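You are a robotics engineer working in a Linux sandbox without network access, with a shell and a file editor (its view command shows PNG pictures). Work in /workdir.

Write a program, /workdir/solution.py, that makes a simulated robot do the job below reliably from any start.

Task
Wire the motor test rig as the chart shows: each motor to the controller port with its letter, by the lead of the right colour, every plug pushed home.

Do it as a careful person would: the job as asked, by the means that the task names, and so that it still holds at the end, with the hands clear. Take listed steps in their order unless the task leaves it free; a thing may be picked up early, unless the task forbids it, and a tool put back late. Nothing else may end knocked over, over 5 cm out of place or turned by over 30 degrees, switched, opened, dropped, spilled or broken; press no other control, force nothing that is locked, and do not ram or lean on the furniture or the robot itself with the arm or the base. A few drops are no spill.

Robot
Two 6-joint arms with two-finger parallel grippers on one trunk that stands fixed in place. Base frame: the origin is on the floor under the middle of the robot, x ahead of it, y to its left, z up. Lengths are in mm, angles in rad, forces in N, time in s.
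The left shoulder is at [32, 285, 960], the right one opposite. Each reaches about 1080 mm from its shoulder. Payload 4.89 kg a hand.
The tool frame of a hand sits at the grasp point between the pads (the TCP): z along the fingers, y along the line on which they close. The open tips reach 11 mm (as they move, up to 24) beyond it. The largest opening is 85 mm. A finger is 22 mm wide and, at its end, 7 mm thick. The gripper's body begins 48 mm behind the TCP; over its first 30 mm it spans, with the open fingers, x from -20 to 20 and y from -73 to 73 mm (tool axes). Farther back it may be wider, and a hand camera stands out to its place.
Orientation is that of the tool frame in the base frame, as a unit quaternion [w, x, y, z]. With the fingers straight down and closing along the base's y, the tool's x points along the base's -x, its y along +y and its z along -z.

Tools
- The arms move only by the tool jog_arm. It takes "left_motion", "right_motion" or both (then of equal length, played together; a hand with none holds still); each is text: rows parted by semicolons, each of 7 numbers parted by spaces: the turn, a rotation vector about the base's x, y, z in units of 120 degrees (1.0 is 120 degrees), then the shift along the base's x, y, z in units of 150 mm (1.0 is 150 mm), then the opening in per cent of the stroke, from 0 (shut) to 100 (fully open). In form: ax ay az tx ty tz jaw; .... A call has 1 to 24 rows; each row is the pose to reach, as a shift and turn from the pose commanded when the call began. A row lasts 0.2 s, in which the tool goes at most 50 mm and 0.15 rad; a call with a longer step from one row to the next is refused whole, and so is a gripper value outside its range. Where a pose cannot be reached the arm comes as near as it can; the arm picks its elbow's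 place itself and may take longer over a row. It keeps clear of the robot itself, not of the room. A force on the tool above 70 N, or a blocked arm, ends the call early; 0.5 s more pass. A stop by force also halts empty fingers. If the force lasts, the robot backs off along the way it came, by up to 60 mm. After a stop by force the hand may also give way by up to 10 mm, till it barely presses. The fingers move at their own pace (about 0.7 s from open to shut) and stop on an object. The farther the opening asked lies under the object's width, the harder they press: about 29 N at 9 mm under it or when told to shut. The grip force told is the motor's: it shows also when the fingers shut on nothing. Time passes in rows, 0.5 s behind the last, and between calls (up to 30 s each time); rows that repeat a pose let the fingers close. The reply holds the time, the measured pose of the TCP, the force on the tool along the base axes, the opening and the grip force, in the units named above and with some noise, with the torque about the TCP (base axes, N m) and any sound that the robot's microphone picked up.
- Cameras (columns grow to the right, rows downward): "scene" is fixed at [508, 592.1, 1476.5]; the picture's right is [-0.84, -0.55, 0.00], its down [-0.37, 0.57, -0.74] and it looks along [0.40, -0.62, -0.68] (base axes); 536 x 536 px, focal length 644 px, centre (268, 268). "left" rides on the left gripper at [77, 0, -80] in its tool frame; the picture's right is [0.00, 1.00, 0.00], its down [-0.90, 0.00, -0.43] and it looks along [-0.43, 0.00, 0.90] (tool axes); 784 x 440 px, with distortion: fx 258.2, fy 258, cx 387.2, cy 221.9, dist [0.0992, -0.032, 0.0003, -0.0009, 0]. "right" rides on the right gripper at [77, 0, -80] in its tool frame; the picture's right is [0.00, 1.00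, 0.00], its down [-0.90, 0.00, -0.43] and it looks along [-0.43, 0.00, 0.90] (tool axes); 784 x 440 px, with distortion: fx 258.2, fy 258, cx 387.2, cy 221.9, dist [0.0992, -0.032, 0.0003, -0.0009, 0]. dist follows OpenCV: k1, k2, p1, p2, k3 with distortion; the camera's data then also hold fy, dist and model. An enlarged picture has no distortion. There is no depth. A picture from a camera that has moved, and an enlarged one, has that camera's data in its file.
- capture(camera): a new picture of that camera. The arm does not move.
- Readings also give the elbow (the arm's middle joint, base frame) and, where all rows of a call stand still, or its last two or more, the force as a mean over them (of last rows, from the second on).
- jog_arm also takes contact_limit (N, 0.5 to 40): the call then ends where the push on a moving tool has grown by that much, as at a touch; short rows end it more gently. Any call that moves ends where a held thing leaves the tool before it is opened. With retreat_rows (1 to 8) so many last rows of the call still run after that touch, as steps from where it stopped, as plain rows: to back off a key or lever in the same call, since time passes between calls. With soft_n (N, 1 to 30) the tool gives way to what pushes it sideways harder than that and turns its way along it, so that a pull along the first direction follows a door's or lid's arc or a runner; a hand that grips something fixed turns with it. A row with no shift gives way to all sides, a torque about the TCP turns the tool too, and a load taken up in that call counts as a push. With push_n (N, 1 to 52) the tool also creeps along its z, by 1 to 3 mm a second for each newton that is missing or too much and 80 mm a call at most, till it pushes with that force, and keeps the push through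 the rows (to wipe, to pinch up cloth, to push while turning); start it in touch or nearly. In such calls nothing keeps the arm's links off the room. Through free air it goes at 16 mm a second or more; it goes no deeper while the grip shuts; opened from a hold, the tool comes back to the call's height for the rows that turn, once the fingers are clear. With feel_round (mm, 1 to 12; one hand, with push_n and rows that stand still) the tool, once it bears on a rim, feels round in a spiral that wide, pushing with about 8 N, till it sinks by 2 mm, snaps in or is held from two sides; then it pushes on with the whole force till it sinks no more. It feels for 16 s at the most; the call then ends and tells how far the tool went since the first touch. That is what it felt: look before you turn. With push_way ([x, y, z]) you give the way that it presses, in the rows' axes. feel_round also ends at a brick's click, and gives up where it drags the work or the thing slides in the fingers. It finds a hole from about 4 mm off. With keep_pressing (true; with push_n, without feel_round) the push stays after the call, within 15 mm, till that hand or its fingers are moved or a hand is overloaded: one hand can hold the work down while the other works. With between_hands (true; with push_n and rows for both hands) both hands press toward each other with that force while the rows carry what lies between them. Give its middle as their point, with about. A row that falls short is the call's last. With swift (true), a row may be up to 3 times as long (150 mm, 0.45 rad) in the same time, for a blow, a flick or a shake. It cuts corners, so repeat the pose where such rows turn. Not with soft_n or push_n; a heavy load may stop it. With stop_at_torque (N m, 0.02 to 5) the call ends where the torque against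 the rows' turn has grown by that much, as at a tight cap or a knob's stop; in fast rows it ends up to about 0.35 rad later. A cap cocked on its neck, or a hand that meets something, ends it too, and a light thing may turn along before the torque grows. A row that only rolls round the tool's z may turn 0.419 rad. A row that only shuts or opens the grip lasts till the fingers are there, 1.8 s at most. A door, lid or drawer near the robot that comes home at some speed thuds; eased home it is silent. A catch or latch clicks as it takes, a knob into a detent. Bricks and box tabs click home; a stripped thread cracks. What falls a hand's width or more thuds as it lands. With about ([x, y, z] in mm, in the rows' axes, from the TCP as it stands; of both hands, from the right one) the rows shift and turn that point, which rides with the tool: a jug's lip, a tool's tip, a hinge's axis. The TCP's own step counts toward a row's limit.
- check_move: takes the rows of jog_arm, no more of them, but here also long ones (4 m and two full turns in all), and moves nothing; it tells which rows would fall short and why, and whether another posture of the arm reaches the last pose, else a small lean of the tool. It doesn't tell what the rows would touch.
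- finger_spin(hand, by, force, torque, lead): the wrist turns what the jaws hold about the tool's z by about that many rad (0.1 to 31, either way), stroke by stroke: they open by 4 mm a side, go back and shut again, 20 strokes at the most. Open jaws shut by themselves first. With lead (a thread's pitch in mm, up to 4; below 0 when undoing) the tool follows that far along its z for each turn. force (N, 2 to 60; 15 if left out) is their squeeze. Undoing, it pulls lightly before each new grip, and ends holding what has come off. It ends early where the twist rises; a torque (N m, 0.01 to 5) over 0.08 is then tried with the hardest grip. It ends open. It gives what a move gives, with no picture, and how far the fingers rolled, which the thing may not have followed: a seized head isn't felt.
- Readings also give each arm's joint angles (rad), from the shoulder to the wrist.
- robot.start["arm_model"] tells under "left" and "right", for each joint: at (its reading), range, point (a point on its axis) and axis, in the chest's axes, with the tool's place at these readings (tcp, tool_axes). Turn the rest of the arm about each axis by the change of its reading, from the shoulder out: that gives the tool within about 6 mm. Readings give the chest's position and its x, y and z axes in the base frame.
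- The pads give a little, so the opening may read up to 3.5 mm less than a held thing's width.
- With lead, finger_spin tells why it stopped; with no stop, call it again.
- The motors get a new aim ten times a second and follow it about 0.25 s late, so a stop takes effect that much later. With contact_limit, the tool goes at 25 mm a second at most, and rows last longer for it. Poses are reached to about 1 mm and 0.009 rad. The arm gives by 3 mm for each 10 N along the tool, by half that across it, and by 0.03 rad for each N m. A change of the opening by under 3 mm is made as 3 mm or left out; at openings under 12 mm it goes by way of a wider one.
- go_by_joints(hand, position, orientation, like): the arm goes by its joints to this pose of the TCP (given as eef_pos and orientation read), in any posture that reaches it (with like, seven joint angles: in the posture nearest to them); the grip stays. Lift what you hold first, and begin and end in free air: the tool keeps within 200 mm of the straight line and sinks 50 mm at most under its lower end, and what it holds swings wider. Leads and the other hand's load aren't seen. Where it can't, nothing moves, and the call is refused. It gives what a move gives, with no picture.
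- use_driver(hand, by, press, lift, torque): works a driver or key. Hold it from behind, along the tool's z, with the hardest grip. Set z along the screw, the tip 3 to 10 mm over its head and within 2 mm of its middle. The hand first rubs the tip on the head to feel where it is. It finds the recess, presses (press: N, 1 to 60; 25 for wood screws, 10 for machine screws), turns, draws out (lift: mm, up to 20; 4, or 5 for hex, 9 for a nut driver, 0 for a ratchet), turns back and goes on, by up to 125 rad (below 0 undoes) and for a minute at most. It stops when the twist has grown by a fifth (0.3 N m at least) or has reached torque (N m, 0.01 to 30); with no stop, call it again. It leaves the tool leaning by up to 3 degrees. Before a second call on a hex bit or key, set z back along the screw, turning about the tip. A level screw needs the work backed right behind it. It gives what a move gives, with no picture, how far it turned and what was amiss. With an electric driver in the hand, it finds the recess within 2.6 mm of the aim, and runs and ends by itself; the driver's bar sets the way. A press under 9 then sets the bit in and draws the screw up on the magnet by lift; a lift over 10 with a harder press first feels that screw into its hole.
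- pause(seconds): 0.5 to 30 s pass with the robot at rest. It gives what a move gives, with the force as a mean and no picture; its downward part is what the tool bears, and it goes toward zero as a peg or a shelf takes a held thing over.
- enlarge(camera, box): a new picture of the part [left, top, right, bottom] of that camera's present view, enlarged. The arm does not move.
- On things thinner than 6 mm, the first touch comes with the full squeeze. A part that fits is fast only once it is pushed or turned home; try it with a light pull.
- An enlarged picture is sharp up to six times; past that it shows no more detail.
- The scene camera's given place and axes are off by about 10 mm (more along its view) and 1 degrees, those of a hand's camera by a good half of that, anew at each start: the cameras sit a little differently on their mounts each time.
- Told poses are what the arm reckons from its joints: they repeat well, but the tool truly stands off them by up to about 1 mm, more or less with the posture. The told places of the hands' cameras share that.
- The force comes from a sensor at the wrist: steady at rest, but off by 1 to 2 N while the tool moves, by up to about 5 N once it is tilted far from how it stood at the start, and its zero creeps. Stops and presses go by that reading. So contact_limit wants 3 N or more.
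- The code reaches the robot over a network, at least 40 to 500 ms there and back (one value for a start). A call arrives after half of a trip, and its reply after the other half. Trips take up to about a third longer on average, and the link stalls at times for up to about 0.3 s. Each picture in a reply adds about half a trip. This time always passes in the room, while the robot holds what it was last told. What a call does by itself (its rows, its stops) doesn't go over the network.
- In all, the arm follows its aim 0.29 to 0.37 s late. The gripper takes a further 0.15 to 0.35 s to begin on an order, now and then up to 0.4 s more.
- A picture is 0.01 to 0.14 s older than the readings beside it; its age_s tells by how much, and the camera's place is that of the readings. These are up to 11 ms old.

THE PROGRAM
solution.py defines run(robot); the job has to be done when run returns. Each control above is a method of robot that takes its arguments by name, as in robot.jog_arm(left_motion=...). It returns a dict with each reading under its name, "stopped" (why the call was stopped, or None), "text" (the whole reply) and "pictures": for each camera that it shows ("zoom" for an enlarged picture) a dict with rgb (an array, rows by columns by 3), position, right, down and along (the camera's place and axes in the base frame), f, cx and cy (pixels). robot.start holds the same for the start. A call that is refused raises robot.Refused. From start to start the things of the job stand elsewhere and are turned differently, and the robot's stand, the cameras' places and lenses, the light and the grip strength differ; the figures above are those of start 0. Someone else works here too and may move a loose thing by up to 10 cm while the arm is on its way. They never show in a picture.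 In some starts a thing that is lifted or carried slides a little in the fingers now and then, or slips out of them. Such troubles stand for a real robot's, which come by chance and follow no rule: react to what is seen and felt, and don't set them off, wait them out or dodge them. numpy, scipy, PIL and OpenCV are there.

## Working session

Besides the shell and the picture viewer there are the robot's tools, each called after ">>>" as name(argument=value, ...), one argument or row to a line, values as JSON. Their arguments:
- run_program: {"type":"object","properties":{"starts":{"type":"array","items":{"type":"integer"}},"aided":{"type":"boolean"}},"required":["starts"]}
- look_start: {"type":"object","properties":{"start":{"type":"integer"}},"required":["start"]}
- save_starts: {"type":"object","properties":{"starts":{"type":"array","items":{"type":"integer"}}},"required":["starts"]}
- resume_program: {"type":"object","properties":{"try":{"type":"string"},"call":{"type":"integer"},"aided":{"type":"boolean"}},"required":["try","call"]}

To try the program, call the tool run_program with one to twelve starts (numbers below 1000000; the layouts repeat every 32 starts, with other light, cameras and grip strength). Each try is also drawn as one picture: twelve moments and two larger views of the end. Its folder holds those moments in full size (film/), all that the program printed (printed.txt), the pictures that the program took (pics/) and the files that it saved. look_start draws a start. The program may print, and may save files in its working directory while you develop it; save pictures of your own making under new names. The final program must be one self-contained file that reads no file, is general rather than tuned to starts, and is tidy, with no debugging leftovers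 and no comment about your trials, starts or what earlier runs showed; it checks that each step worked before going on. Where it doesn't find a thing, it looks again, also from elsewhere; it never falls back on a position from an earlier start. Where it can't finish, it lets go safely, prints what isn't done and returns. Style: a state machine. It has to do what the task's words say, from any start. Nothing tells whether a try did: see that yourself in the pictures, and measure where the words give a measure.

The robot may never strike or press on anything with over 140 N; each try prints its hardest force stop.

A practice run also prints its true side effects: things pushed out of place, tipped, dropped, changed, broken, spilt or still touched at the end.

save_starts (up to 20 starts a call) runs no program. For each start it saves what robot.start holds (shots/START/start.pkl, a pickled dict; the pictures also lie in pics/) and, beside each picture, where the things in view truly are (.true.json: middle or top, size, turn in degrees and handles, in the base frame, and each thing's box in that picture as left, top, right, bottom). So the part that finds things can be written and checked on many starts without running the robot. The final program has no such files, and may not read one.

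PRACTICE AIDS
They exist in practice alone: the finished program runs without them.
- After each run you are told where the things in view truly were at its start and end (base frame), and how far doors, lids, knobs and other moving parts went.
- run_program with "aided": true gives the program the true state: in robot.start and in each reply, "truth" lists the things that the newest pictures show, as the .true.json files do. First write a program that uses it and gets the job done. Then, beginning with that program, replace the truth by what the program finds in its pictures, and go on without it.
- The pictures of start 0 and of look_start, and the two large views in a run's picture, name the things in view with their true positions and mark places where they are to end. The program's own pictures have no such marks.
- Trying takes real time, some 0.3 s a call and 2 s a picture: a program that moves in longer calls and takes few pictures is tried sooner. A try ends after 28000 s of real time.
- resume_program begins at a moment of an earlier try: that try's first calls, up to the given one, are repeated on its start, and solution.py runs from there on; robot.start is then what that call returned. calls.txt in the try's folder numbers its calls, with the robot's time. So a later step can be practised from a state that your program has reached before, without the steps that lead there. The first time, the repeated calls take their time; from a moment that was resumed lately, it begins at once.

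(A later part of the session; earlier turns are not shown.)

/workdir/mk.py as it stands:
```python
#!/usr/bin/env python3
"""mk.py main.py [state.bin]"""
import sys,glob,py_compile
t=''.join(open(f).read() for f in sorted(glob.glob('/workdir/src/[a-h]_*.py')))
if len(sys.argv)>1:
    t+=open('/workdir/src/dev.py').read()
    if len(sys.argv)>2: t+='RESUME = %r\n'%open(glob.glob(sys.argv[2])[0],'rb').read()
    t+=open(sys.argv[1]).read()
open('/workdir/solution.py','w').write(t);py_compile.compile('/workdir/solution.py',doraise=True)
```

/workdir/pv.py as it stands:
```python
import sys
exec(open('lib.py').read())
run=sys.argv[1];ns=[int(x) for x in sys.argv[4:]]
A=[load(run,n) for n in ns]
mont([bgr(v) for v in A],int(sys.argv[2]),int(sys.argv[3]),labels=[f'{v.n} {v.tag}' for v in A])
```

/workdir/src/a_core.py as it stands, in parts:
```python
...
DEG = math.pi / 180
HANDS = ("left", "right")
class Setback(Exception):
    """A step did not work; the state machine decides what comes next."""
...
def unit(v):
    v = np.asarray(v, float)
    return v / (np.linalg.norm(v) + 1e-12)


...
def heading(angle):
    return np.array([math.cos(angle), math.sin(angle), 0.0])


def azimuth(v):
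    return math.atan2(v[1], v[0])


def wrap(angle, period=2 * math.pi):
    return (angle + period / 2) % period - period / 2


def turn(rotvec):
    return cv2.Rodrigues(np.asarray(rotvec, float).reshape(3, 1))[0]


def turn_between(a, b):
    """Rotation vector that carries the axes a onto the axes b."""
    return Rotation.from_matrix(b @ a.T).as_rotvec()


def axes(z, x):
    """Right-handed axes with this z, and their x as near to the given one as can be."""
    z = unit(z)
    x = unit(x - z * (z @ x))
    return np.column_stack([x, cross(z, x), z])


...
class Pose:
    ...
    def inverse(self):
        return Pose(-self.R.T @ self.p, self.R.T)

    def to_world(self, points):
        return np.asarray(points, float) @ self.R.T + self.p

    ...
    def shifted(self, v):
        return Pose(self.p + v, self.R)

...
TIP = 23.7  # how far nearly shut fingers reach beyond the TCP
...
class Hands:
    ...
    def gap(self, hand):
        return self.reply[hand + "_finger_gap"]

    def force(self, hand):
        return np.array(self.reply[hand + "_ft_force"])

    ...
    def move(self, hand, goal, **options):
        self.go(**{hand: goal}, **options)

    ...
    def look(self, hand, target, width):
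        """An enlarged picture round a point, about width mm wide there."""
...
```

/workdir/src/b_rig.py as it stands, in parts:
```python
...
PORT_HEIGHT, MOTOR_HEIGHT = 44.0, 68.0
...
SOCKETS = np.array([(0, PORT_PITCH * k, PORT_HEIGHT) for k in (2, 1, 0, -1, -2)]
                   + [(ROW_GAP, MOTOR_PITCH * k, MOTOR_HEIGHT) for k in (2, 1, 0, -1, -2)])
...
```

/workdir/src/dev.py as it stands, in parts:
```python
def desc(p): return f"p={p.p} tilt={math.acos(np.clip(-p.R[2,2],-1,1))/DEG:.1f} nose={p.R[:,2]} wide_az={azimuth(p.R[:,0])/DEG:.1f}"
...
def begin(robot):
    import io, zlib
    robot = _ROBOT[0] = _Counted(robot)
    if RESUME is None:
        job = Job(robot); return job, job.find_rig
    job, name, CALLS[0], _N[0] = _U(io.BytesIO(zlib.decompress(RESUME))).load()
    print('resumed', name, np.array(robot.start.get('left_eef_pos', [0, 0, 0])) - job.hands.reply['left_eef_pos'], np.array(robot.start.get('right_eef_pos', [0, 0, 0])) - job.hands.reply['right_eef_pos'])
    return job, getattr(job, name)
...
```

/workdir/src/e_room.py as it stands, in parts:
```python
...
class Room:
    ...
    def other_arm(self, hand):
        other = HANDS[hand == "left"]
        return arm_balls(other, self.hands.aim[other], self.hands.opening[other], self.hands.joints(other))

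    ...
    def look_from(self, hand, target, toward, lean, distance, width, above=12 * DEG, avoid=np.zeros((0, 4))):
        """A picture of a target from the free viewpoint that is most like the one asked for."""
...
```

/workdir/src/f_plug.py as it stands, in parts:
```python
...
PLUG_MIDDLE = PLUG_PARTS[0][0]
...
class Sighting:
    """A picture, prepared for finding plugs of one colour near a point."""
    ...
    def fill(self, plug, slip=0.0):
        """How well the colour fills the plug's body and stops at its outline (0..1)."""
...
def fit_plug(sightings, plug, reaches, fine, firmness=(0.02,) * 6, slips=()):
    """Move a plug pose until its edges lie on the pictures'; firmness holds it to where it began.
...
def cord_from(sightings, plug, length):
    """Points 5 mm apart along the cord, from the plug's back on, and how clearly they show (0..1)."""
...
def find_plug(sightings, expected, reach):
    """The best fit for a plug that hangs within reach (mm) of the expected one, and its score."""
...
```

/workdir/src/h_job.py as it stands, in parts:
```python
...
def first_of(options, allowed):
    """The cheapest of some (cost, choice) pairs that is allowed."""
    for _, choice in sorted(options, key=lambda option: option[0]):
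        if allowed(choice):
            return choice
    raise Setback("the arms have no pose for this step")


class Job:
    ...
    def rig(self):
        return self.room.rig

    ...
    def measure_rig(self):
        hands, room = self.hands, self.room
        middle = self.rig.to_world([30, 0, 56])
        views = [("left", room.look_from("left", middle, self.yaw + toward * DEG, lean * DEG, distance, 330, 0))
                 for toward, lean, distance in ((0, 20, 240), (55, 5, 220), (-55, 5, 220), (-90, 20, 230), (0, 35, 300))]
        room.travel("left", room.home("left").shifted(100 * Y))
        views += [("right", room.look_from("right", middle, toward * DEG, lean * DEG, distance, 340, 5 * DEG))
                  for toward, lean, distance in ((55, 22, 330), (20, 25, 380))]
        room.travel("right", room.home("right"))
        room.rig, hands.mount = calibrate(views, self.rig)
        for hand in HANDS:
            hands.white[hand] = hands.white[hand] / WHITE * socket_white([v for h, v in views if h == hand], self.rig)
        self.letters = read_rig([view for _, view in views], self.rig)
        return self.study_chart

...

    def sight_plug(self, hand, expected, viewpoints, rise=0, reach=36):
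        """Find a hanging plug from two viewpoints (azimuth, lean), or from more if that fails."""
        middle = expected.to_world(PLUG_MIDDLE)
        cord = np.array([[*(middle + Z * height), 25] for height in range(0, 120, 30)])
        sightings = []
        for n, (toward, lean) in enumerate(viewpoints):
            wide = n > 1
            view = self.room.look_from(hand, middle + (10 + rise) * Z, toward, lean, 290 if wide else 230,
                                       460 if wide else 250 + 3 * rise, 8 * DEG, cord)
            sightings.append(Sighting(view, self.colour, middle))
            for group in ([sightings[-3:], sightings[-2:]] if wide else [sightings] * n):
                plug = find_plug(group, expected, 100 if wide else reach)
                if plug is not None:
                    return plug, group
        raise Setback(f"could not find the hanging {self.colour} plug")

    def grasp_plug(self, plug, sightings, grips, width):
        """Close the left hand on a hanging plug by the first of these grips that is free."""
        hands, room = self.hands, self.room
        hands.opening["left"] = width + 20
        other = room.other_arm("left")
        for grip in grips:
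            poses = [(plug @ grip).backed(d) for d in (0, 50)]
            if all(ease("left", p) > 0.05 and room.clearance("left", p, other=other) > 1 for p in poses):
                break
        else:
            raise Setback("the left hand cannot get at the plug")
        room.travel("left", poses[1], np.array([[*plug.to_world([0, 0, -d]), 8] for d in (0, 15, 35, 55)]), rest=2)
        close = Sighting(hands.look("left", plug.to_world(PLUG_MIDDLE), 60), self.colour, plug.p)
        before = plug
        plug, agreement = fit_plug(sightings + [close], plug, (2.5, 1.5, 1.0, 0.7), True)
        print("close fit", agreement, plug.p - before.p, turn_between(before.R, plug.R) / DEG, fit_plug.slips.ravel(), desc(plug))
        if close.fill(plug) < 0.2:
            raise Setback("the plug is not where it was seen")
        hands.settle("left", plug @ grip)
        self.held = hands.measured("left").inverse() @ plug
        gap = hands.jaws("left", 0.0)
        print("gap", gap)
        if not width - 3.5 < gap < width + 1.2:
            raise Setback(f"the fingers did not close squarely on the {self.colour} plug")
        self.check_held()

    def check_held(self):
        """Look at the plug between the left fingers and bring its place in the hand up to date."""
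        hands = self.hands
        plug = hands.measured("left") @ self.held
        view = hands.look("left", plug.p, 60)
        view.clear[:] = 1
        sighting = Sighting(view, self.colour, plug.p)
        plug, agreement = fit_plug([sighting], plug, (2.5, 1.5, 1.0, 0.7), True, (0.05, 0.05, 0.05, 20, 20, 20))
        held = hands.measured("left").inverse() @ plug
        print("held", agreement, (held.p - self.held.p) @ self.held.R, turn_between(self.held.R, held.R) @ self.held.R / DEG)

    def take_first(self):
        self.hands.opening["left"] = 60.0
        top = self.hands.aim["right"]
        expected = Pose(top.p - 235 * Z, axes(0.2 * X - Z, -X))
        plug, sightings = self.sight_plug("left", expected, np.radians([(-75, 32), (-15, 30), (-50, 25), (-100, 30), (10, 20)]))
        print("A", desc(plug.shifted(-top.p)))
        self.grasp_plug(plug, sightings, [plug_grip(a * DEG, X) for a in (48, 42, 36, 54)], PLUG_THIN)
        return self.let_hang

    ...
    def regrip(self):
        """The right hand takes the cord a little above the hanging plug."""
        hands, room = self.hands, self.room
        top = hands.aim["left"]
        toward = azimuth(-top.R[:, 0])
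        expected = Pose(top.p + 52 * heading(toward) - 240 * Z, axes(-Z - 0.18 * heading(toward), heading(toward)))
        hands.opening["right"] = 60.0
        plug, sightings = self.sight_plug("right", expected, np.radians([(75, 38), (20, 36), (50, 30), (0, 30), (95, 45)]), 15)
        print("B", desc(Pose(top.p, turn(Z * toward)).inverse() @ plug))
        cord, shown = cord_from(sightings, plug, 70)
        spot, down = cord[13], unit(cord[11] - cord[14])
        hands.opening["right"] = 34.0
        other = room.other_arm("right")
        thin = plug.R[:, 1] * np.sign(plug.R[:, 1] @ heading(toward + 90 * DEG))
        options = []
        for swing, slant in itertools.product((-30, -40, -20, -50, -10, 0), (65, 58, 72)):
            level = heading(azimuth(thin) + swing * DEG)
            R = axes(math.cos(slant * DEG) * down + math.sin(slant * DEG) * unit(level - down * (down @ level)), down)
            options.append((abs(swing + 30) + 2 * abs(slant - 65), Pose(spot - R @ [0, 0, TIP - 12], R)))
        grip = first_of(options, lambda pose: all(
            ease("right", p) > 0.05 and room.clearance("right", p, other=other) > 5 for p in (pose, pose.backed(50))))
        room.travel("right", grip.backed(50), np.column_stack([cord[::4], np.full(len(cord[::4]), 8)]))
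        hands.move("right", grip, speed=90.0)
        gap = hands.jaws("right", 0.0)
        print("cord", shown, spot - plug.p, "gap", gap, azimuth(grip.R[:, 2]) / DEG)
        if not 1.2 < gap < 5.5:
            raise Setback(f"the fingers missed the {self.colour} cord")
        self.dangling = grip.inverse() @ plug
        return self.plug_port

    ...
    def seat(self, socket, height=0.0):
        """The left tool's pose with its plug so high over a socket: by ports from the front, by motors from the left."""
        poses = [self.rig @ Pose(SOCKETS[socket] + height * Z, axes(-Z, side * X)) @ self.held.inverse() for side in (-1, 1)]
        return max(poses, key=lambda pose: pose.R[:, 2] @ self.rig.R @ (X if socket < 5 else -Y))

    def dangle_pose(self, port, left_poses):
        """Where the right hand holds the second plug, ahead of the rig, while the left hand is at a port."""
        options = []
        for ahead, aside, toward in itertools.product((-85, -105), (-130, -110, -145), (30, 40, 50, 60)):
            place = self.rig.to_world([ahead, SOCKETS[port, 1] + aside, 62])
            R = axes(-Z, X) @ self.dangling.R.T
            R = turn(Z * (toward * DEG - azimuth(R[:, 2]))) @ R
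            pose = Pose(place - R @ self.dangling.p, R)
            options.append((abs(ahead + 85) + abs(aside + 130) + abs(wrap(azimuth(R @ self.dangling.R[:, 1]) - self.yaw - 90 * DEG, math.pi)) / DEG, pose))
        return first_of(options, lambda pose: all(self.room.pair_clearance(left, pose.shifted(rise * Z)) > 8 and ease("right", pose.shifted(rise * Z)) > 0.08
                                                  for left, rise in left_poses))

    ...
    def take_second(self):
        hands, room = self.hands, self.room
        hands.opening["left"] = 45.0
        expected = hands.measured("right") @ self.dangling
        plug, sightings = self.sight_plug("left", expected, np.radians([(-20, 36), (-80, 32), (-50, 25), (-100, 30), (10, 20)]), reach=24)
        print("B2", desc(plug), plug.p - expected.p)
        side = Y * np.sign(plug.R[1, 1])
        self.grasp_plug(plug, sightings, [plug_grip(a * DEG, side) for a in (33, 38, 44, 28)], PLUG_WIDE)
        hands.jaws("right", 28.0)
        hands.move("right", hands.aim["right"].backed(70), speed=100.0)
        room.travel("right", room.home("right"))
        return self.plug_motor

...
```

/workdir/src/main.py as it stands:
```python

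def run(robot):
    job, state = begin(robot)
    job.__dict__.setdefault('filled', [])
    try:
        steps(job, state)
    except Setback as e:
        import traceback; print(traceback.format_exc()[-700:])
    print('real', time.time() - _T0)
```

View /workdir/v/a.jpg

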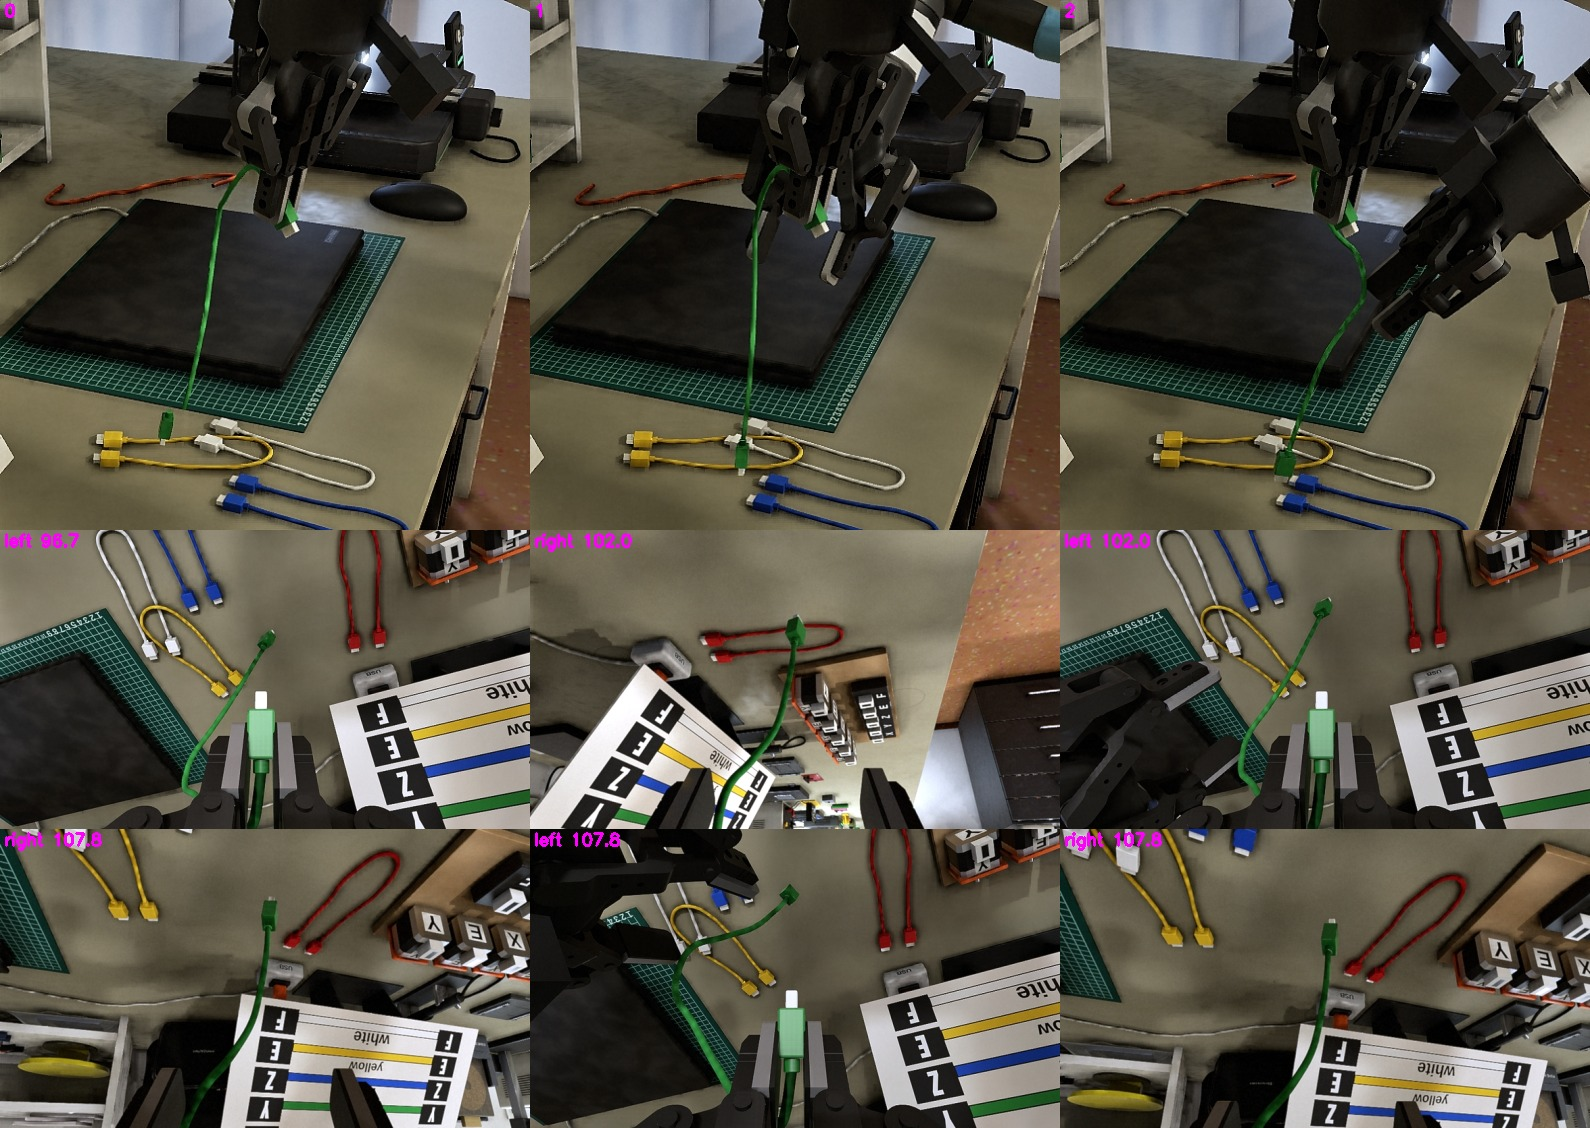

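```bash
cd /workdir && python3 - <<'EOF'
s=open('src/h_job.py').read()
a=s.index('    def sight_plug');b=s.index('    def grasp_plug')
s=s[:a]+'''    def sight_plug(self, hand, expected, viewpoints, distance, rise=0, reach=36):
        """Find a hanging plug from two viewpoints (azimuth, lean), or from more if that fails."""
        middle = expected.to_world(PLUG_MIDDLE)
        top = self.hands.aim[HANDS[hand == "left"]].p[2] - middle[2]
        cord = np.array([[*(middle + Z * height), 25 + 0.2 * height] for height in np.arange(0, top, 30)])
        sightings = []
        for n, (toward, lean) in enumerate(np.radians(viewpoints)):
            wide = n > 2
            view = self.room.look_from(hand, middle + (10 + rise) * Z, toward, lean, distance + 60 * wide,
                                       460 if wide else 220 + 3 * rise, 8 * DEG, cord)
            sightings.append(Sighting(view, self.colour, middle))
            for other in sightings[-2::-1][:2]:
                fit, merit = find_plug([other, sightings[-1]], expected, reach if n < 2 else 100)
                print("plug fit", merit, fit and (fit.agreement, fit.slips.ravel()))
                if merit > 1.1:
                    return fit, [other, sightings[-1]]
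        raise Setback(f"could not find the hanging {self.colour} plug")

'''+s[b:]
s=s.replace('''    def grasp_plug(self, plug, sightings, grips, width):''','''    def grasp_plug(self, fit, sightings, grips, width):''')
s=s.replace('''        hands, room = self.hands, self.room
        hands.opening["left"] = width + 20''','''        hands, room, plug = self.hands, self.room, fit.plug
        hands.opening["left"] = width + 20''')
s=s.replace('''        plug, agreement = fit_plug(sightings + [close], plug, (2.5, 1.5, 1.0, 0.7), True)
        print("close fit", agreement, plug.p - before.p, turn_between(before.R, plug.R) / DEG, fit_plug.slips.ravel(), desc(plug))
        if close.fill(plug) < 0.2:
''','''        plug, slips, agreement = fit_plug(sightings + [close], plug, (2.5, 1.5, 1.0, 0.7), True, slips=fit.slips)
        print("close fit", agreement, plug.p - before.p, turn_between(before.R, plug.R) / DEG, slips.ravel(), desc(plug), close.fill(plug, slips[2]))
        if close.fill(plug, slips[2]) < 0.2:
''')
s=s.replace("plug, agreement = fit_plug([sighting]","plug, _, agreement = fit_plug([sighting]")
s=s.replace('''        plug, sightings = self.sight_plug("left", expected, np.radians([(-75, 32), (-15, 30), (-50, 25), (-100, 30), (10, 20)]))
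        print("A", desc(plug.shifted(-top.p)))
        self.grasp_plug(plug,''','''        fit, sightings = self.sight_plug("left", expected, [(-75, 32), (-15, 30), (-50, 25), (-100, 30), (10, 20)], 270)
        print("A", desc(fit.plug.shifted(-top.p)))
        self.grasp_plug(fit,''')
a=s.index('        plug, sightings = self.sight_plug("right"');b=s.index('        grip = first_of(options')
s=s[:a]+'''        fit, sightings = self.sight_plug("right", expected, [(75, 36), (20, 34), (50, 28), (0, 30), (95, 40)], 320, 15)
        plug = fit.plug
        print("B", desc(Pose(top.p, turn(Z * toward)).inverse() @ plug))
        cord, shown = cord_from(sightings, plug, 70)
        spot, down = cord[13], unit(cord[11] - cord[14])
        hands.opening["right"] = 34.0
        other = room.other_arm("right")
        twist = wrap(self.yaw - azimuth(plug.R[:, 0])) / DEG
        options = []
        for swing, slant in itertools.product(range(-10, 101, 10), (65, 58, 72)):
            level = heading(swing * DEG)
            R = axes(math.cos(slant * DEG) * down + math.sin(slant * DEG) * unit(level - down * (down @ level)), down)
            cost = abs(swing + twist - 50) + 0.6 * abs(swing - 45) + 2 * max(0, 10 - swing) + 2 * abs(slant - 65)
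            options.append((cost, Pose(spot - R @ [0, 0, TIP - 12], R)))
'''+s[b:]
s=s.replace("(30, 40, 50, 60)):","range(0, 81, 10)):")
s=s.replace('''options.append((abs(ahead + 85) + abs(aside + 130) + abs(wrap(azimuth(R @ self.dangling.R[:, 1]) - self.yaw - 90 * DEG, math.pi)) / DEG, pose))''',
'''askew = wrap(azimuth(R @ self.dangling.R[:, 0]) - self.yaw, math.pi) / DEG
            options.append((abs(ahead + 85) + abs(aside + 130) + abs(askew) + askew ** 2 / 20 + 0.8 * abs(toward - 45), pose))''')
s=s.replace('''        plug, sightings = self.sight_plug("left", expected, np.radians([(-20, 36), (-80, 32), (-50, 25), (-100, 30), (10, 20)]), reach=24)
        print("B2", desc(plug), plug.p - expected.p)
        side = Y * np.sign(plug.R[1, 1])
        self.grasp_plug(plug,''','''        fit, sightings = self.sight_plug("left", expected, [(-20, 36), (-80, 32), (-50, 25), (-100, 30), (10, 20)], 230, reach=24)
        print("B2", desc(fit.plug), fit.plug.p - expected.p)
        side = Y * np.sign(fit.plug.R[1, 1])
        self.grasp_plug(fit,''')
open('src/h_job.py','w').write(s)
EOF
./mk.py src/main.py runs/013_start13/state_044_regrip.bin
```

```text
(no output)
```

>>> resume_program(
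  try="013_start13",
  call=44,
)

```text
start 13: the program ran to its end; ended at 486 s after 169 calls; force stops 0; side effects: mr red lead in is still touched; mr red lead is still touched; picture: runs/016_start13/film.png
truly, at the start (base frame, mm): red lead middle [933.0, 142.0, 752.0]; red plug middle [1026.0, 148.0, 755.0], turned -6.0 degrees; red plug middle [1022.0, 114.0, 755.0], turned 8.0 degrees; green lead middle [932.0, 48.0, 752.0]; green plug middle [1021.0, 78.0, 755.0], turned 1.0 degrees; green plug middle [1026.0, 44.0, 755.0], turned 14.0 degrees; blue lead middle [798.0, -48.0, 752.0]; blue plug middle [890.0, -35.0, 755.0], turned -6.0 degrees; blue plug middle [889.0, -69.0, 755.0], turned 4.0 degrees; yellow lead middle [943.0, -106.0, 753.0]; yellow plug middle [1024.0, -61.0, 755.0], turned -162.0 degrees; yellow plug middle [1034.0, -93.0, 755.0], turned 167.0 degrees; white lead middle [848.0, -126.0, 752.0]; white plug middle [942.0, -122.0, 755.0], turned -11.0 degrees; white plug middle [937.0, -155.0, 755.0], turned 1.0 degrees; motor test rig middle [878.0, 337.0, 783.0], turned -86.0 degrees
truly, at the end (base frame, mm): red lead middle [788.0, 314.0, 863.0]; red plug middle [836.0, 406.0, 798.0], turned -86.0 degrees; red plug middle [760.0, 267.0, 816.0], turned 127.0 degrees; green lead middle [919.0, 304.0, 862.0]; green plug middle [840.0, 371.0, 798.0], turned -88.0 degrees; green plug middle [911.0, 225.0, 822.0], turned 95.0 degrees; blue lead middle [798.0, -48.0, 752.0]; blue plug middle [890.0, -35.0, 755.0], turned -101.0 degrees; blue plug middle [889.0, -69.0, 755.0], turned 169.0 degrees; yellow lead middle [934.0, 299.0, 897.0]; yellow plug middle [906.0, 282.0, 822.0], turned -85.0 degrees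; yellow plug middle [927.0, 279.0, 815.0], turned -52.0 degrees; white lead middle [848.0, -126.0, 752.0]; white plug middle [942.0, -122.0, 755.0], turned 99.0 degrees; white plug middle [937.0, -156.0, 755.0], turned 2.0 degrees; motor test rig middle [878.0, 337.0, 783.0], turned -86.0 degrees
t 377.3
touch 2.696148322008071 -1.4765978412242273 lean 38.00000000000001 [-2.5 -1.3  3.1]
gap 2.6 [-1.6 -1.4  3.4]
-- lift_lead red call 172 pic 50 t 391.2
-- take_first red call 173 pic 50 t 395.5
plug fit 1.5652839194244046 (0.8565034042304653, array([-0.05, -0.06, -0.07,  0.04]))
A p=[  -7.13    1.96 -221.76] tilt=11.0 nose=[ 0.19 -0.03 -0.98] wide_az=178.2
close fit 0.8263773250013938 [ 0.1  -0.21 -0.24] [ 0.02 -0.1   0.47] [-0.1   0.01  0.16  0.21 -0.14 -0.26] p=[884.44 -48.25 896.06] tilt=11.1 nose=[ 0.19 -0.03 -0.98] wide_az=178.7 0.6838836073875427
gap 9.9
held 0.673712072179661 [ 0.61 -0.35  0.15] [-0.02 -0.06  0.06]
-- let_hang red call 183 pic 54 t 414.6
-- regrip red call 186 pic 54 t 422.9
plug fit 1.438571580876122 (0.7265613552224733, array([ 0.16,  0.37, -0.47, -0.23]))
B p=[  59.78   -8.99 -247.57] tilt=11.9 nose=[-0.15  0.14 -0.98] wide_az=-50.9
cord 0.8657045532662527 [  4.34 -19.94  79.19] gap 2.6 19.79477517122585
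-- plug_port red call 193 pic 56 t 438.4
rig [0.1  0.35 0.  ] -0.15372565913366018 [0 2 5 6 7]
True
held 0.42919520939245964 [1.17 0.13 0.16] [ 0.01  0.   -0.  ]
before [ 0.3 -0.4  1. ]
pushed [-0.37  0.28  0.67] [-2.4 -1.6  4.9] ['the left tool went since the first touch: [-1.2, -0.5, -4.9]', 'heard: snap', 'stopped in row 3 (left hand): it sank and bears again, or is held from two sides; the commanded pose is now the measured one']
backed False [0.4 0.1 0.2]
-- take_second red call 204 pic 59 t 467.5
plug fit 1.4831706558168118 (0.771338788121957, array([ 0.11, -0.13,  0.13,  0.15]))
B2 p=[759.3  267.82 810.07] tilt=6.2 nose=[-0.1   0.05 -0.99] wide_az=54.1 [-1.48 -3.03 -0.22]
close fit 0.7182517980657315 [0.01 0.1  0.13] [-0.09  0.22 -1.04] [ 0.02 -0.22  0.08  0.12  0.09  0.13] p=[759.31 267.92 810.2 ] tilt=6.4 nose=[-0.1   0.05 -0.99] wide_az=53.1 0.9293565154075623
gap 17.3
Traceback (most recent call last):
  File "solution.py", line 1558, in run
    steps(job, state)
    ~~~~~^^^^^^^^^^^^
  File "solution.py", line 1549, in steps
    state = state()
  File "solution.py", line 1440, in take_second
    self.grasp_plug(fit, sightings, [plug_grip(a * DEG, side) for a in (33, 38, 44, 28)], PLUG_WIDE)
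    ~~~~~~~~~~~~~~~^^^^^^^^^^^^^^^^^^^^^^^^^^^^^^^^^^^^^^^^^^^^^^^^^^^^^^^^^^^^^^^^^^^^^^^^^^^^^^^^^
  File "solution.py", line 1299, in grasp_plug
    raise Setback(f"the fingers did not close squarely on the {self.colour} plug")
<run_path>.Setback: the fingers did not close squarely on the red plug

real 1033.5659909248352
```

```bash
cd /workdir && cat runs/016_start13/printed.txt | cut -c1-230 | head -90; ls runs/016_start13/*.bin | xargs -n1 basename | tr '\n' ' '
```

```text
resumed regrip [0.1 0.  0.1] [-0.2  0.   0.1]
-- regrip green call 44 pic 16 t 96.7
plug fit 1.2159243590727147 (0.6300792432918843, array([ 0.14,  0.23, -0.31, -0.12]))
B p=[  51.28  -11.56 -255.76] tilt=13.0 nose=[-0.15  0.16 -0.97] wide_az=-55.2
cord 0.7637370006343297 [  3.31 -21.49  78.71] gap 2.9 19.42344400610022
-- plug_port green call 51 pic 18 t 112.2
rig [-0.09 -0.15  0.  ] -0.04038064325439731 [0 1 2 3 4 5 6 7 8 9]
True
held 0.7599315902639242 [ 0.75  0.23 -0.16] [-0.05 -0.12  0.02]
before [0.1 0.  1. ]
pushed [-0.02 -0.28  0.22] [-2.7 -0.1  3.5] ['the left tool went since the first touch: [-0.9, -1.3, -5.9]', 'heard: snap', 'stopped in row 3 (left hand): it sank and bears again, or is held from two sides; the commanded pose is n
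backed False [0.5 0.4 0. ]
-- take_second green call 62 pic 21 t 143.2
plug fit 1.449473949612066 (0.7633986198314876, array([ 0.09,  0.04, -0.03,  0.02]))
B2 p=[763.82 234.51 808.84] tilt=5.9 nose=[-0.09  0.05 -0.99] wide_az=61.1 [-0.52 -0.51 -1.18]
close fit 0.752572273853551 [-0.09  0.15  0.11] [-0.05  0.32 -0.42] [-0.04  0.03  0.01  0.06  0.12 -0.05] p=[763.73 234.65 808.95] tilt=6.2 nose=[-0.09  0.05 -0.99] wide_az=60.7 0.8063799142837524
gap 14.7
held 0.7915044930295401 [0.25 0.68 1.46] [-0.04  0.03  0.02]
-- plug_motor green call 76 pic 25 t 172.8
rig [0. 0. 0.] 0.0 []
False [0.4 0.3 0.9]
held 0.78266258969124 [0.19 0.14 1.21] [ 0.06 -0.07 -0.06]
before [1.4 0.8 1.3]
pushed [-0.23  0.41  0.93] [-3.2 -0.2  5.7] ['the left tool went since the first touch: [-0.5, 0.7, -6.5]', 'heard: snap', 'stopped in row 3 (left hand): it sank and bears again, or is held from two sides; the commanded pose is no
backed False [0.8 0.2 0.9]
out [0.9 0.1 1. ]
-- choose_lead green call 92 pic 29 t 210.6
-- pick_cord yellow call 94 pic 30 t 214.0
touch 2.7942057103440447 -1.2007823279929972 lean 10.000000000000012 [-1.  -1.3  2.4]
gap 2.9 [ 0.4 -0.3  1.2]
-- lift_lead yellow call 101 pic 31 t 228.1
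-- take_first yellow call 102 pic 31 t 232.1
plug fit 1.5089707252676305 (0.7570429709846792, array([ 0.18,  0.13, -0.18, -0.24]))
A p=[  -5.74    2.89 -237.3 ] tilt=6.6 nose=[ 0.11  0.02 -0.99] wide_az=179.0
close fit 0.7671711016145512 [-0.01 -0.19 -0.21] [-0.05 -0.24  0.2 ] [ 0.25  0.21  0.01 -0.03 -0.13 -0.26] p=[886.22 -47.3  880.54] tilt=6.8 nose=[ 0.12  0.02 -0.99] wide_az=179.2 0.8758776783943176
gap 9.9
held 0.7895910920045127 [ 1.05 -0.23  0.3 ] [-0.17 -0.07 -0.06]
-- let_hang yellow call 112 pic 35 t 251.0
-- regrip yellow call 116 pic 35 t 260.6
plug fit 1.4783483754612678 (0.7557487141110176, array([ 0.09, -0.08, -0.1 ,  0.11]))
B p=[  48.48  -12.62 -252.62] tilt=11.4 nose=[-0.13  0.15 -0.98] wide_az=-48.4
cord 0.880657189296995 [  9.66 -21.64  78.15] gap 2.9 22.29603542406625
-- plug_port yellow call 123 pic 37 t 276.2
rig [-0.27  0.11  0.  ] -0.032436705134888076 [0 2 3 4 6 7 8]
True
held 0.7864569689051532 [ 0.98 -0.03  0.03] [-0.09 -0.1   0.07]
before [0.1 0.3 0.2]
pushed [-0.07  0.09  0.27] [-3.  -0.2  3.5] ['the left tool went since the first touch: [-1.4, -0.3, -6.5]', 'heard: snap', 'stopped in row 3 (left hand): it sank and bears again, or is held from two sides; the commanded pose is n
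backed False [-0.1 -0.3  0.2]
-- take_second yellow call 134 pic 40 t 302.8
plug fit 1.5104760963135617 (0.7691860396080871, array([0.11, 0.02, 0.01, 0.02]))
B2 p=[758.88 169.94 810.59] tilt=12.8 nose=[-0.22 -0.05 -0.97] wide_az=65.1 [-10.78   6.35   0.6 ]
close fit 0.7780089780241847 [-0.01  0.02  0.13] [ 0.2  -0.17 -0.19] [ 0.13 -0.07  0.03 -0.08 -0.1   0.16] p=[758.87 169.96 810.72] tilt=12.6 nose=[-0.21 -0.04 -0.98] wide_az=64.9 0.8981765508651733
gap 14.7
held 0.6086457518810745 [-0.01 -1.21 -0.39] [ 0.12 -0.04 -0.05]
-- plug_motor yellow call 147 pic 44 t 330.2
rig [-0.22 -0.55  0.  ] 0.1369843405008996 [4 8]
True [ 0.3 -0.4  1.1]
held 0.4487445483298662 [-0.   -2.16 -1.24] [ 0.15 -0.15 -0.01]
before [0.6 0.1 1.2]
pushed [ 0.42  0.46 -0.  ] [-3.  -0.6  4.8] ['the left tool went since the first touch: [0.2, 0.7, -5.2]', 'heard: snap', 'stopped in row 3 (left hand): it sank and bears again, or is held from two sides; the commanded pose is now
backed False [1.  0.2 1.1]
out [-0.1 -0.2  1.1]
-- choose_lead yellow call 163 pic 48 t 373.4
-- pick_cord red call 165 pic 49 t 377.3
touch 2.696148322008071 -1.4765978412242273 lean 38.00000000000001 [-2.5 -1.3  3.1]
gap 2.6 [-1.6 -1.4  3.4]
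-- lift_lead red call 172 pic 50 t 391.2
-- take_first red call 173 pic 50 t 395.5
plug fit 1.5652839194244046 (0.8565034042304653, array([-0.05, -0.06, -0.07,  0.04]))
A p=[  -7.13    1.96 -221.76] tilt=11.0 nose=[ 0.19 -0.03 -0.98] wide_az=178.2
close fit 0.8263773250013938 [ 0.1  -0.21 -0.24] [ 0.02 -0.1   0.47] [-0.1   0.01  0.16  0.21 -0.14 -0.26] p=[884.44 -48.25 896.06] tilt=11.1 nose=[ 0.19 -0.03 -0.98] wide_az=178.7 0.6838836073875427
gap 9.9
held 0.673712072179661 [ 0.61 -0.35  0.15] [-0.02 -0.06  0.06]
-- let_hang red call 183 pic 54 t 414.6
-- regrip red call 186 pic 54 t 422.9
plug fit 1.438571580876122 (0.7265613552224733, array([ 0.16,  0.37, -0.47, -0.23]))
B p=[  59.78   -8.99 -247.57] tilt=11.9 nose=[-0.15  0.14 -0.98] wide_az=-50.9
cord 0.8657045532662527 [  4.34 -19.94  79.19] gap 2.6 19.79477517122585
-- plug_port red call 193 pic 56 t 438.4
rig [0.1  0.35 0.  ] -0.15372565913366018 [0 2 5 6 7]
True
held 0.42919520939245964 [1.17 0.13 0.16] [ 0.01  0.   -0.  ]
before [ 0.3 -0.4  1. ]
pushed [-0.37  0.28  0.67] [-2.4 -1.6  4.9] ['the left tool went since the first touch: [-1.2, -0.5, -4.9]', 'heard: snap', 'stopped in row 3 (left hand): it sank and bears again, or is held from two sides; the commanded pose is n
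backed False [0.4 0.1 0.2]
-- take_second red call 204 pic 59 t 467.5
plug fit 1.4831706558168118 (0.771338788121957, array([ 0.11, -0.13,  0.13,  0.15]))
B2 p=[759.3  267.82 810.07] tilt=6.2 nose=[-0.1   0.05 -0.99] wide_az=54.1 [-1.48 -3.03 -0.22]
close fit 0.7182517980657315 [0.01 0.1  0.13] [-0.09  0.22 -1.04] [ 0.02 -0.22  0.08  0.12  0.09  0.13] p=[759.31 267.92 810.2 ] tilt=6.4 nose=[-0.1   0.05 -0.99] wide_az=53.1 0.9293565154075623
state_044_regrip.bin state_051_plug_port.bin state_062_take_second.bin state_076_plug_motor.bin state_092_choose_lead.bin state_094_pick_cord.bin state_101_lift_lead.bin state_102_take_first.bin state_112_let_hang.bin state_116_regrip.bin state_123_plug_port.bin state_134_take_second.bin state_147_plug_motor.bin state_163_choose_lead.bin state_165_pick_cord.bin state_172_lift_lead.bin state_173_take_first.bin state_183_let_hang.bin state_186_regrip.bin state_193_plug_port.bin state_204_take_second.bin 
```

```bash
cd /workdir && python3 pv.py 016_start13 3 530 25 26 27 28 37 39 44 45 46 47 56 58 59 60 61
```

```text
(no output)
```

View /workdir/v/a.jpg

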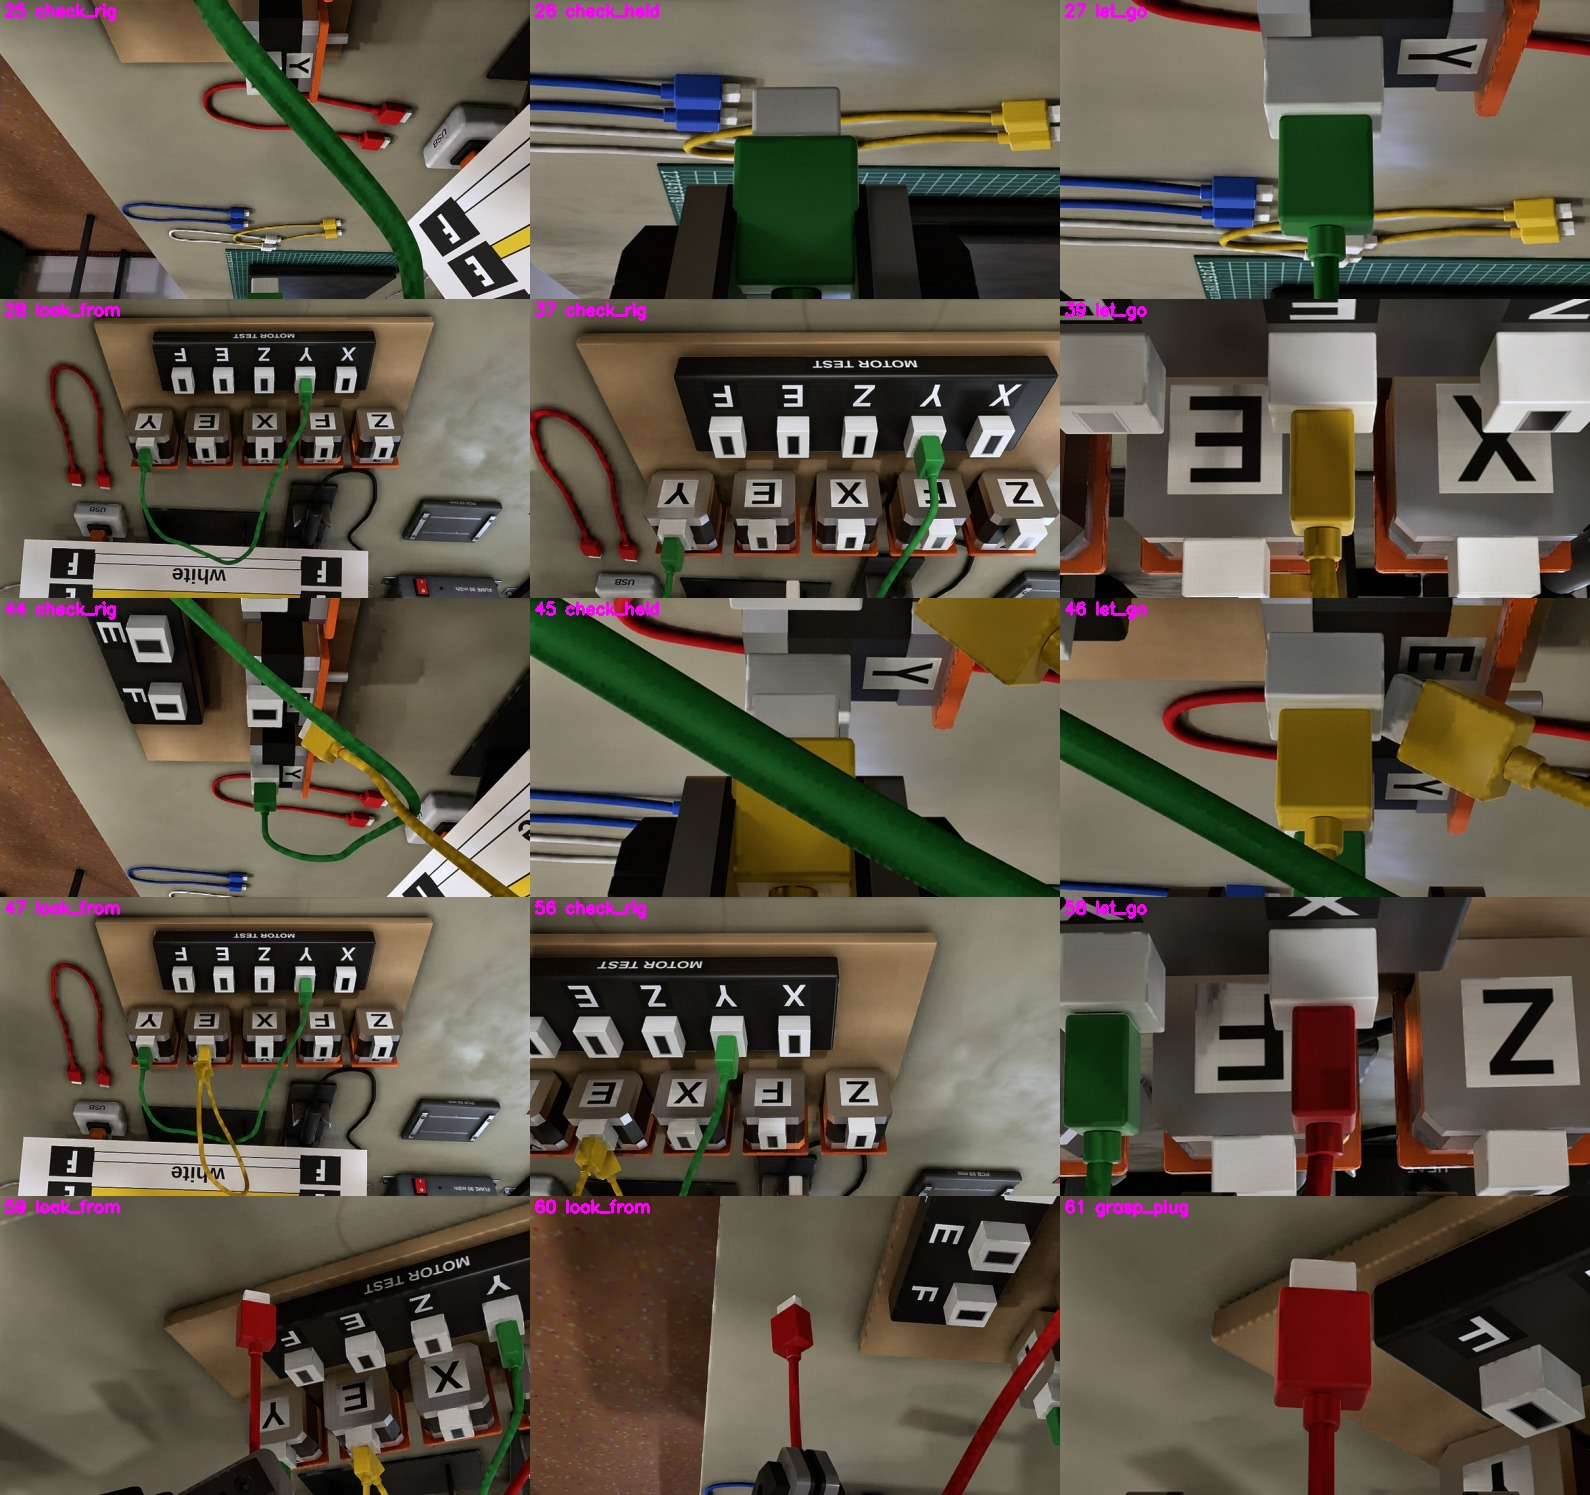

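```bash
cd /workdir && grep -E "^#(12[4-9]|1[3-5][0-9]|20[4-9]|21[0-9]) " runs/016_start13/moves.txt | sed 's/ rt[0-9]*//; s/go<//' | cut -c1-210
```

```text
#124 280.0 together<plug_port<steps left 13 [815.3 298.9 929.1] [815.6 299.  927.8] F [ 0.3 -0.7  0.4] gap 9.9   
#124 280.0 together<plug_port<steps right 13 [775.4 153.9 966.6] [775.5 153.9 966.9] F [-4.8 -1.9  0.1] gap 2.9   
#126 283.4 together<plug_port<steps left 7 [835.  299.  844.1] [835.6 299.  842.8] F [0.4 0.1 0.3] gap 9.9   
#126 283.4 together<plug_port<steps right 7 [775.1 154.  896.6] [775.6 153.6 896.5] F [-4.  -1.5 -0.1] gap 2.9   
#128 286.2 move<settle<push_home left 4 [835.  299.  829.1] [835.4 299.1 828.3] F [0.  0.4 0.3] gap 9.9   
#129 287.9 move<settle<push_home left 3 [834.7 299.  829.9] [835.4 299.1 828.3] F [0.1 0.3 0.2] gap 9.9   
#130 295.4 push_home<plug_port<steps<run left 3 [834.7 299.  829.9] [833.7 298.7 818.9] F [-3.  -0.2  3.5] gap 9.9 {'push_n': 35, 'push_way': [0, 0, -1], 'feel_round': 5} stopped in row 3 (left hand): it sank a
#131 297.5 jaws<let_plug_port<steps left 3 [833.7 298.7 818.9] [834.7 298.8 817.7] F [0.  0.1 0.7] gap 20.8   
#132 300.5 feel<let_plug_port<steps left 9 [798.9 295.7 847.2] [799.6 296.  846.2] F [-0.1 -0.3  0.2] gap 20.8 {'contact_limit': 4.0}  
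#134 302.8 move<plug_port<steps left 2 [752.4 321.7 885. ] [753.2 321.1 883.5] F [0.2 0.3 0.1] gap 20.8   
#135 305.3 move<travel<look_from left 7 [698.6 189.4 945.7] [699.3 189.4 944.7] F [-0.2  0.4  0.5] gap 44.8   
#137 309.6 move<travel<look_from left 12 [758.  229.8 950.7] [757.8 230.1 949.7] F [ 0.3  0.2 -0.3] gap 44.8   
#139 314.0 move<travel<grasp_plug left 11 [741.2 189.1 883.2] [741.8 189.4 882.4] F [0.5 0.8 0.8] gap 34.9   
#141 317.5 move<settle<grasp_plug left 8 [759.7 173.8 839.5] [760.7 173.4 839. ] F [0.1 0.8 0.9] gap 34.9   
#142 319.2 move<settle<grasp_plug left 3 [758.8 174.2 840. ] [759.8 174.2 839.1] F [0.  0.4 0.3] gap 34.9   
#143 321.5 jaws<grasp_plug<take_second<steps left 3 [758.8 174.2 840. ] [759.8 174.2 839. ] F [ 0.  -0.3  0.4] gap 14.7   
#145 324.7 jaws<take_second<steps<run right 3 [775.1 154.  896.6] [775.5 153.8 896.7] F [-3.6 -2.   0.6] gap 27.5   
#146 326.8 move<take_second<steps right 5 [764.2  92.4 928. ] [764.5  91.9 927.8] F [-4.7 -0.7 -0.5] gap 27.5   
#147 330.2 move<travel<take_second right 11 [ 641.7 -300.  1038.1] [ 641.8 -300.  1038.7] F [-1.  -1.4  0.9] gap 27.5   
#148 334.3 move<plug_motor<steps left 10 [780.4 220.5 969.1] [780.8 221.2 965.1] F [-0.2  0.   1.1] gap 15.4   ['heard: pop']
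#149 337.8 move<plug_motor<steps left 7 [878.7 247.7 969.1] [880.  247.7 968. ] F [0.3 0.1 1. ] gap 15.4   
#150 340.2 move<plug_motor<steps left 6 [905.7 288.8 964.1] [906.7 289.3 962.6] F [ 0.3 -0.4  1.1] gap 15.4   
#152 343.9 move<plug_motor<steps left 8 [905.6 288.4 869.1] [906.3 288.8 868.3] F [0.3 0.1 1.4] gap 15.4   
#154 346.7 move<settle<push_home left 4 [905.6 288.4 854.1] [906.3 288.9 852.6] F [0.3 0.1 1.1] gap 15.4   
#155 348.4 move<settle<push_home left 3 [904.9 288.  855.7] [905.8 287.4 855. ] F [0.6 0.1 1.2] gap 15.4   
#156 356.8 push_home<plug_motor<steps<run left 3 [904.9 288.  855.7] [906.  289.5 844. ] F [-3.  -0.6  4.8] gap 14.7 {'push_n': 35, 'push_way': [0, 0, -1], 'feel_round': 5} stopped in row 3 (left hand): it sank
#157 359.4 jaws<let_plug_motor<steps left 3 [906.  289.5 844. ] [905.9 289.5 844. ] F [-0.2  0.2  1.6] gap 25.6   
#158 362.6 feel<let_plug_motor<steps left 10 [904.  317.8 878.9] [904.8 317.9 877.3] F [1.  0.2 1.1] gap 25.6 {'contact_limit': 4.0}  
#204 467.5 move<plug_port<steps left 2 [743.4 426.4 885.5] [743.5 426.8 884.1] F [ 0.7 -0.2 -0.1] gap 20.8   
#205 470.0 move<travel<look_from left 7 [689.7 296.7 946. ] [690.1 296.8 944.9] F [ 0.3 -0.1  0.2] gap 44.8   
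#207 474.4 move<travel<look_from left 12 [749.1 337.1 951. ] [749.  337.4 949.9] F [-0.4  0.1  0.6] gap 44.8   
#209 478.3 move<travel<grasp_plug left 9 [736.4 286.2 881.4] [736.9 286.5 880.4] F [-0.4  0.1  0.5] gap 34.9   
#211 481.9 move<settle<grasp_plug left 8 [757.5 270.1 839.1] [758.3 270.2 838.3] F [0.4 0.5 1. ] gap 34.9   
#212 483.7 move<settle<grasp_plug left 3 [756.7 270.1 839.9] [757.4 270.2 839.6] F [-0.2  0.   0.1] gap 34.9   
#213 486.0 jaws<grasp_plug<take_second<steps left 3 [756.7 270.1 839.9] [757.4 270.4 838.5] F [-0.1  1.3 -0.1] gap 17.3   
```

```bash
cd /workdir && cat > src/probe5.py <<'EOF'

def run(robot):
    job, state = begin(robot)
    hands, room = job.hands, job.room
    port, motor = job.wiring[job.colour]
    high = job.seat(motor, 120)
    place = job.rig.to_world([-70, SOCKETS[port, 1] - 80, MOTOR_HEIGHT + 125])
    goal = Pose(place - high.R @ job.held.p, high.R)
    start = hands.aim["left"]
    mid = job.rig.to_world([-40, -100, 150])
    room.look_from("right", mid, 70 * DEG, 50 * DEG, 420, 520, 0)
    for k in range(1, 6):
        hands.move("left", start.toward(goal, k / 5), speed=60.0, rest=2)
        print(k, hands.force("left"), hands.gap("left"), [l for l in hands.reply['text'].split('\n') if 'heard' in l])
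        hands.look("right", mid, 520)
EOF
./mk.py src/probe5.py runs/016_start13/state_147_plug_motor.bin
```

```text
(no output)
```

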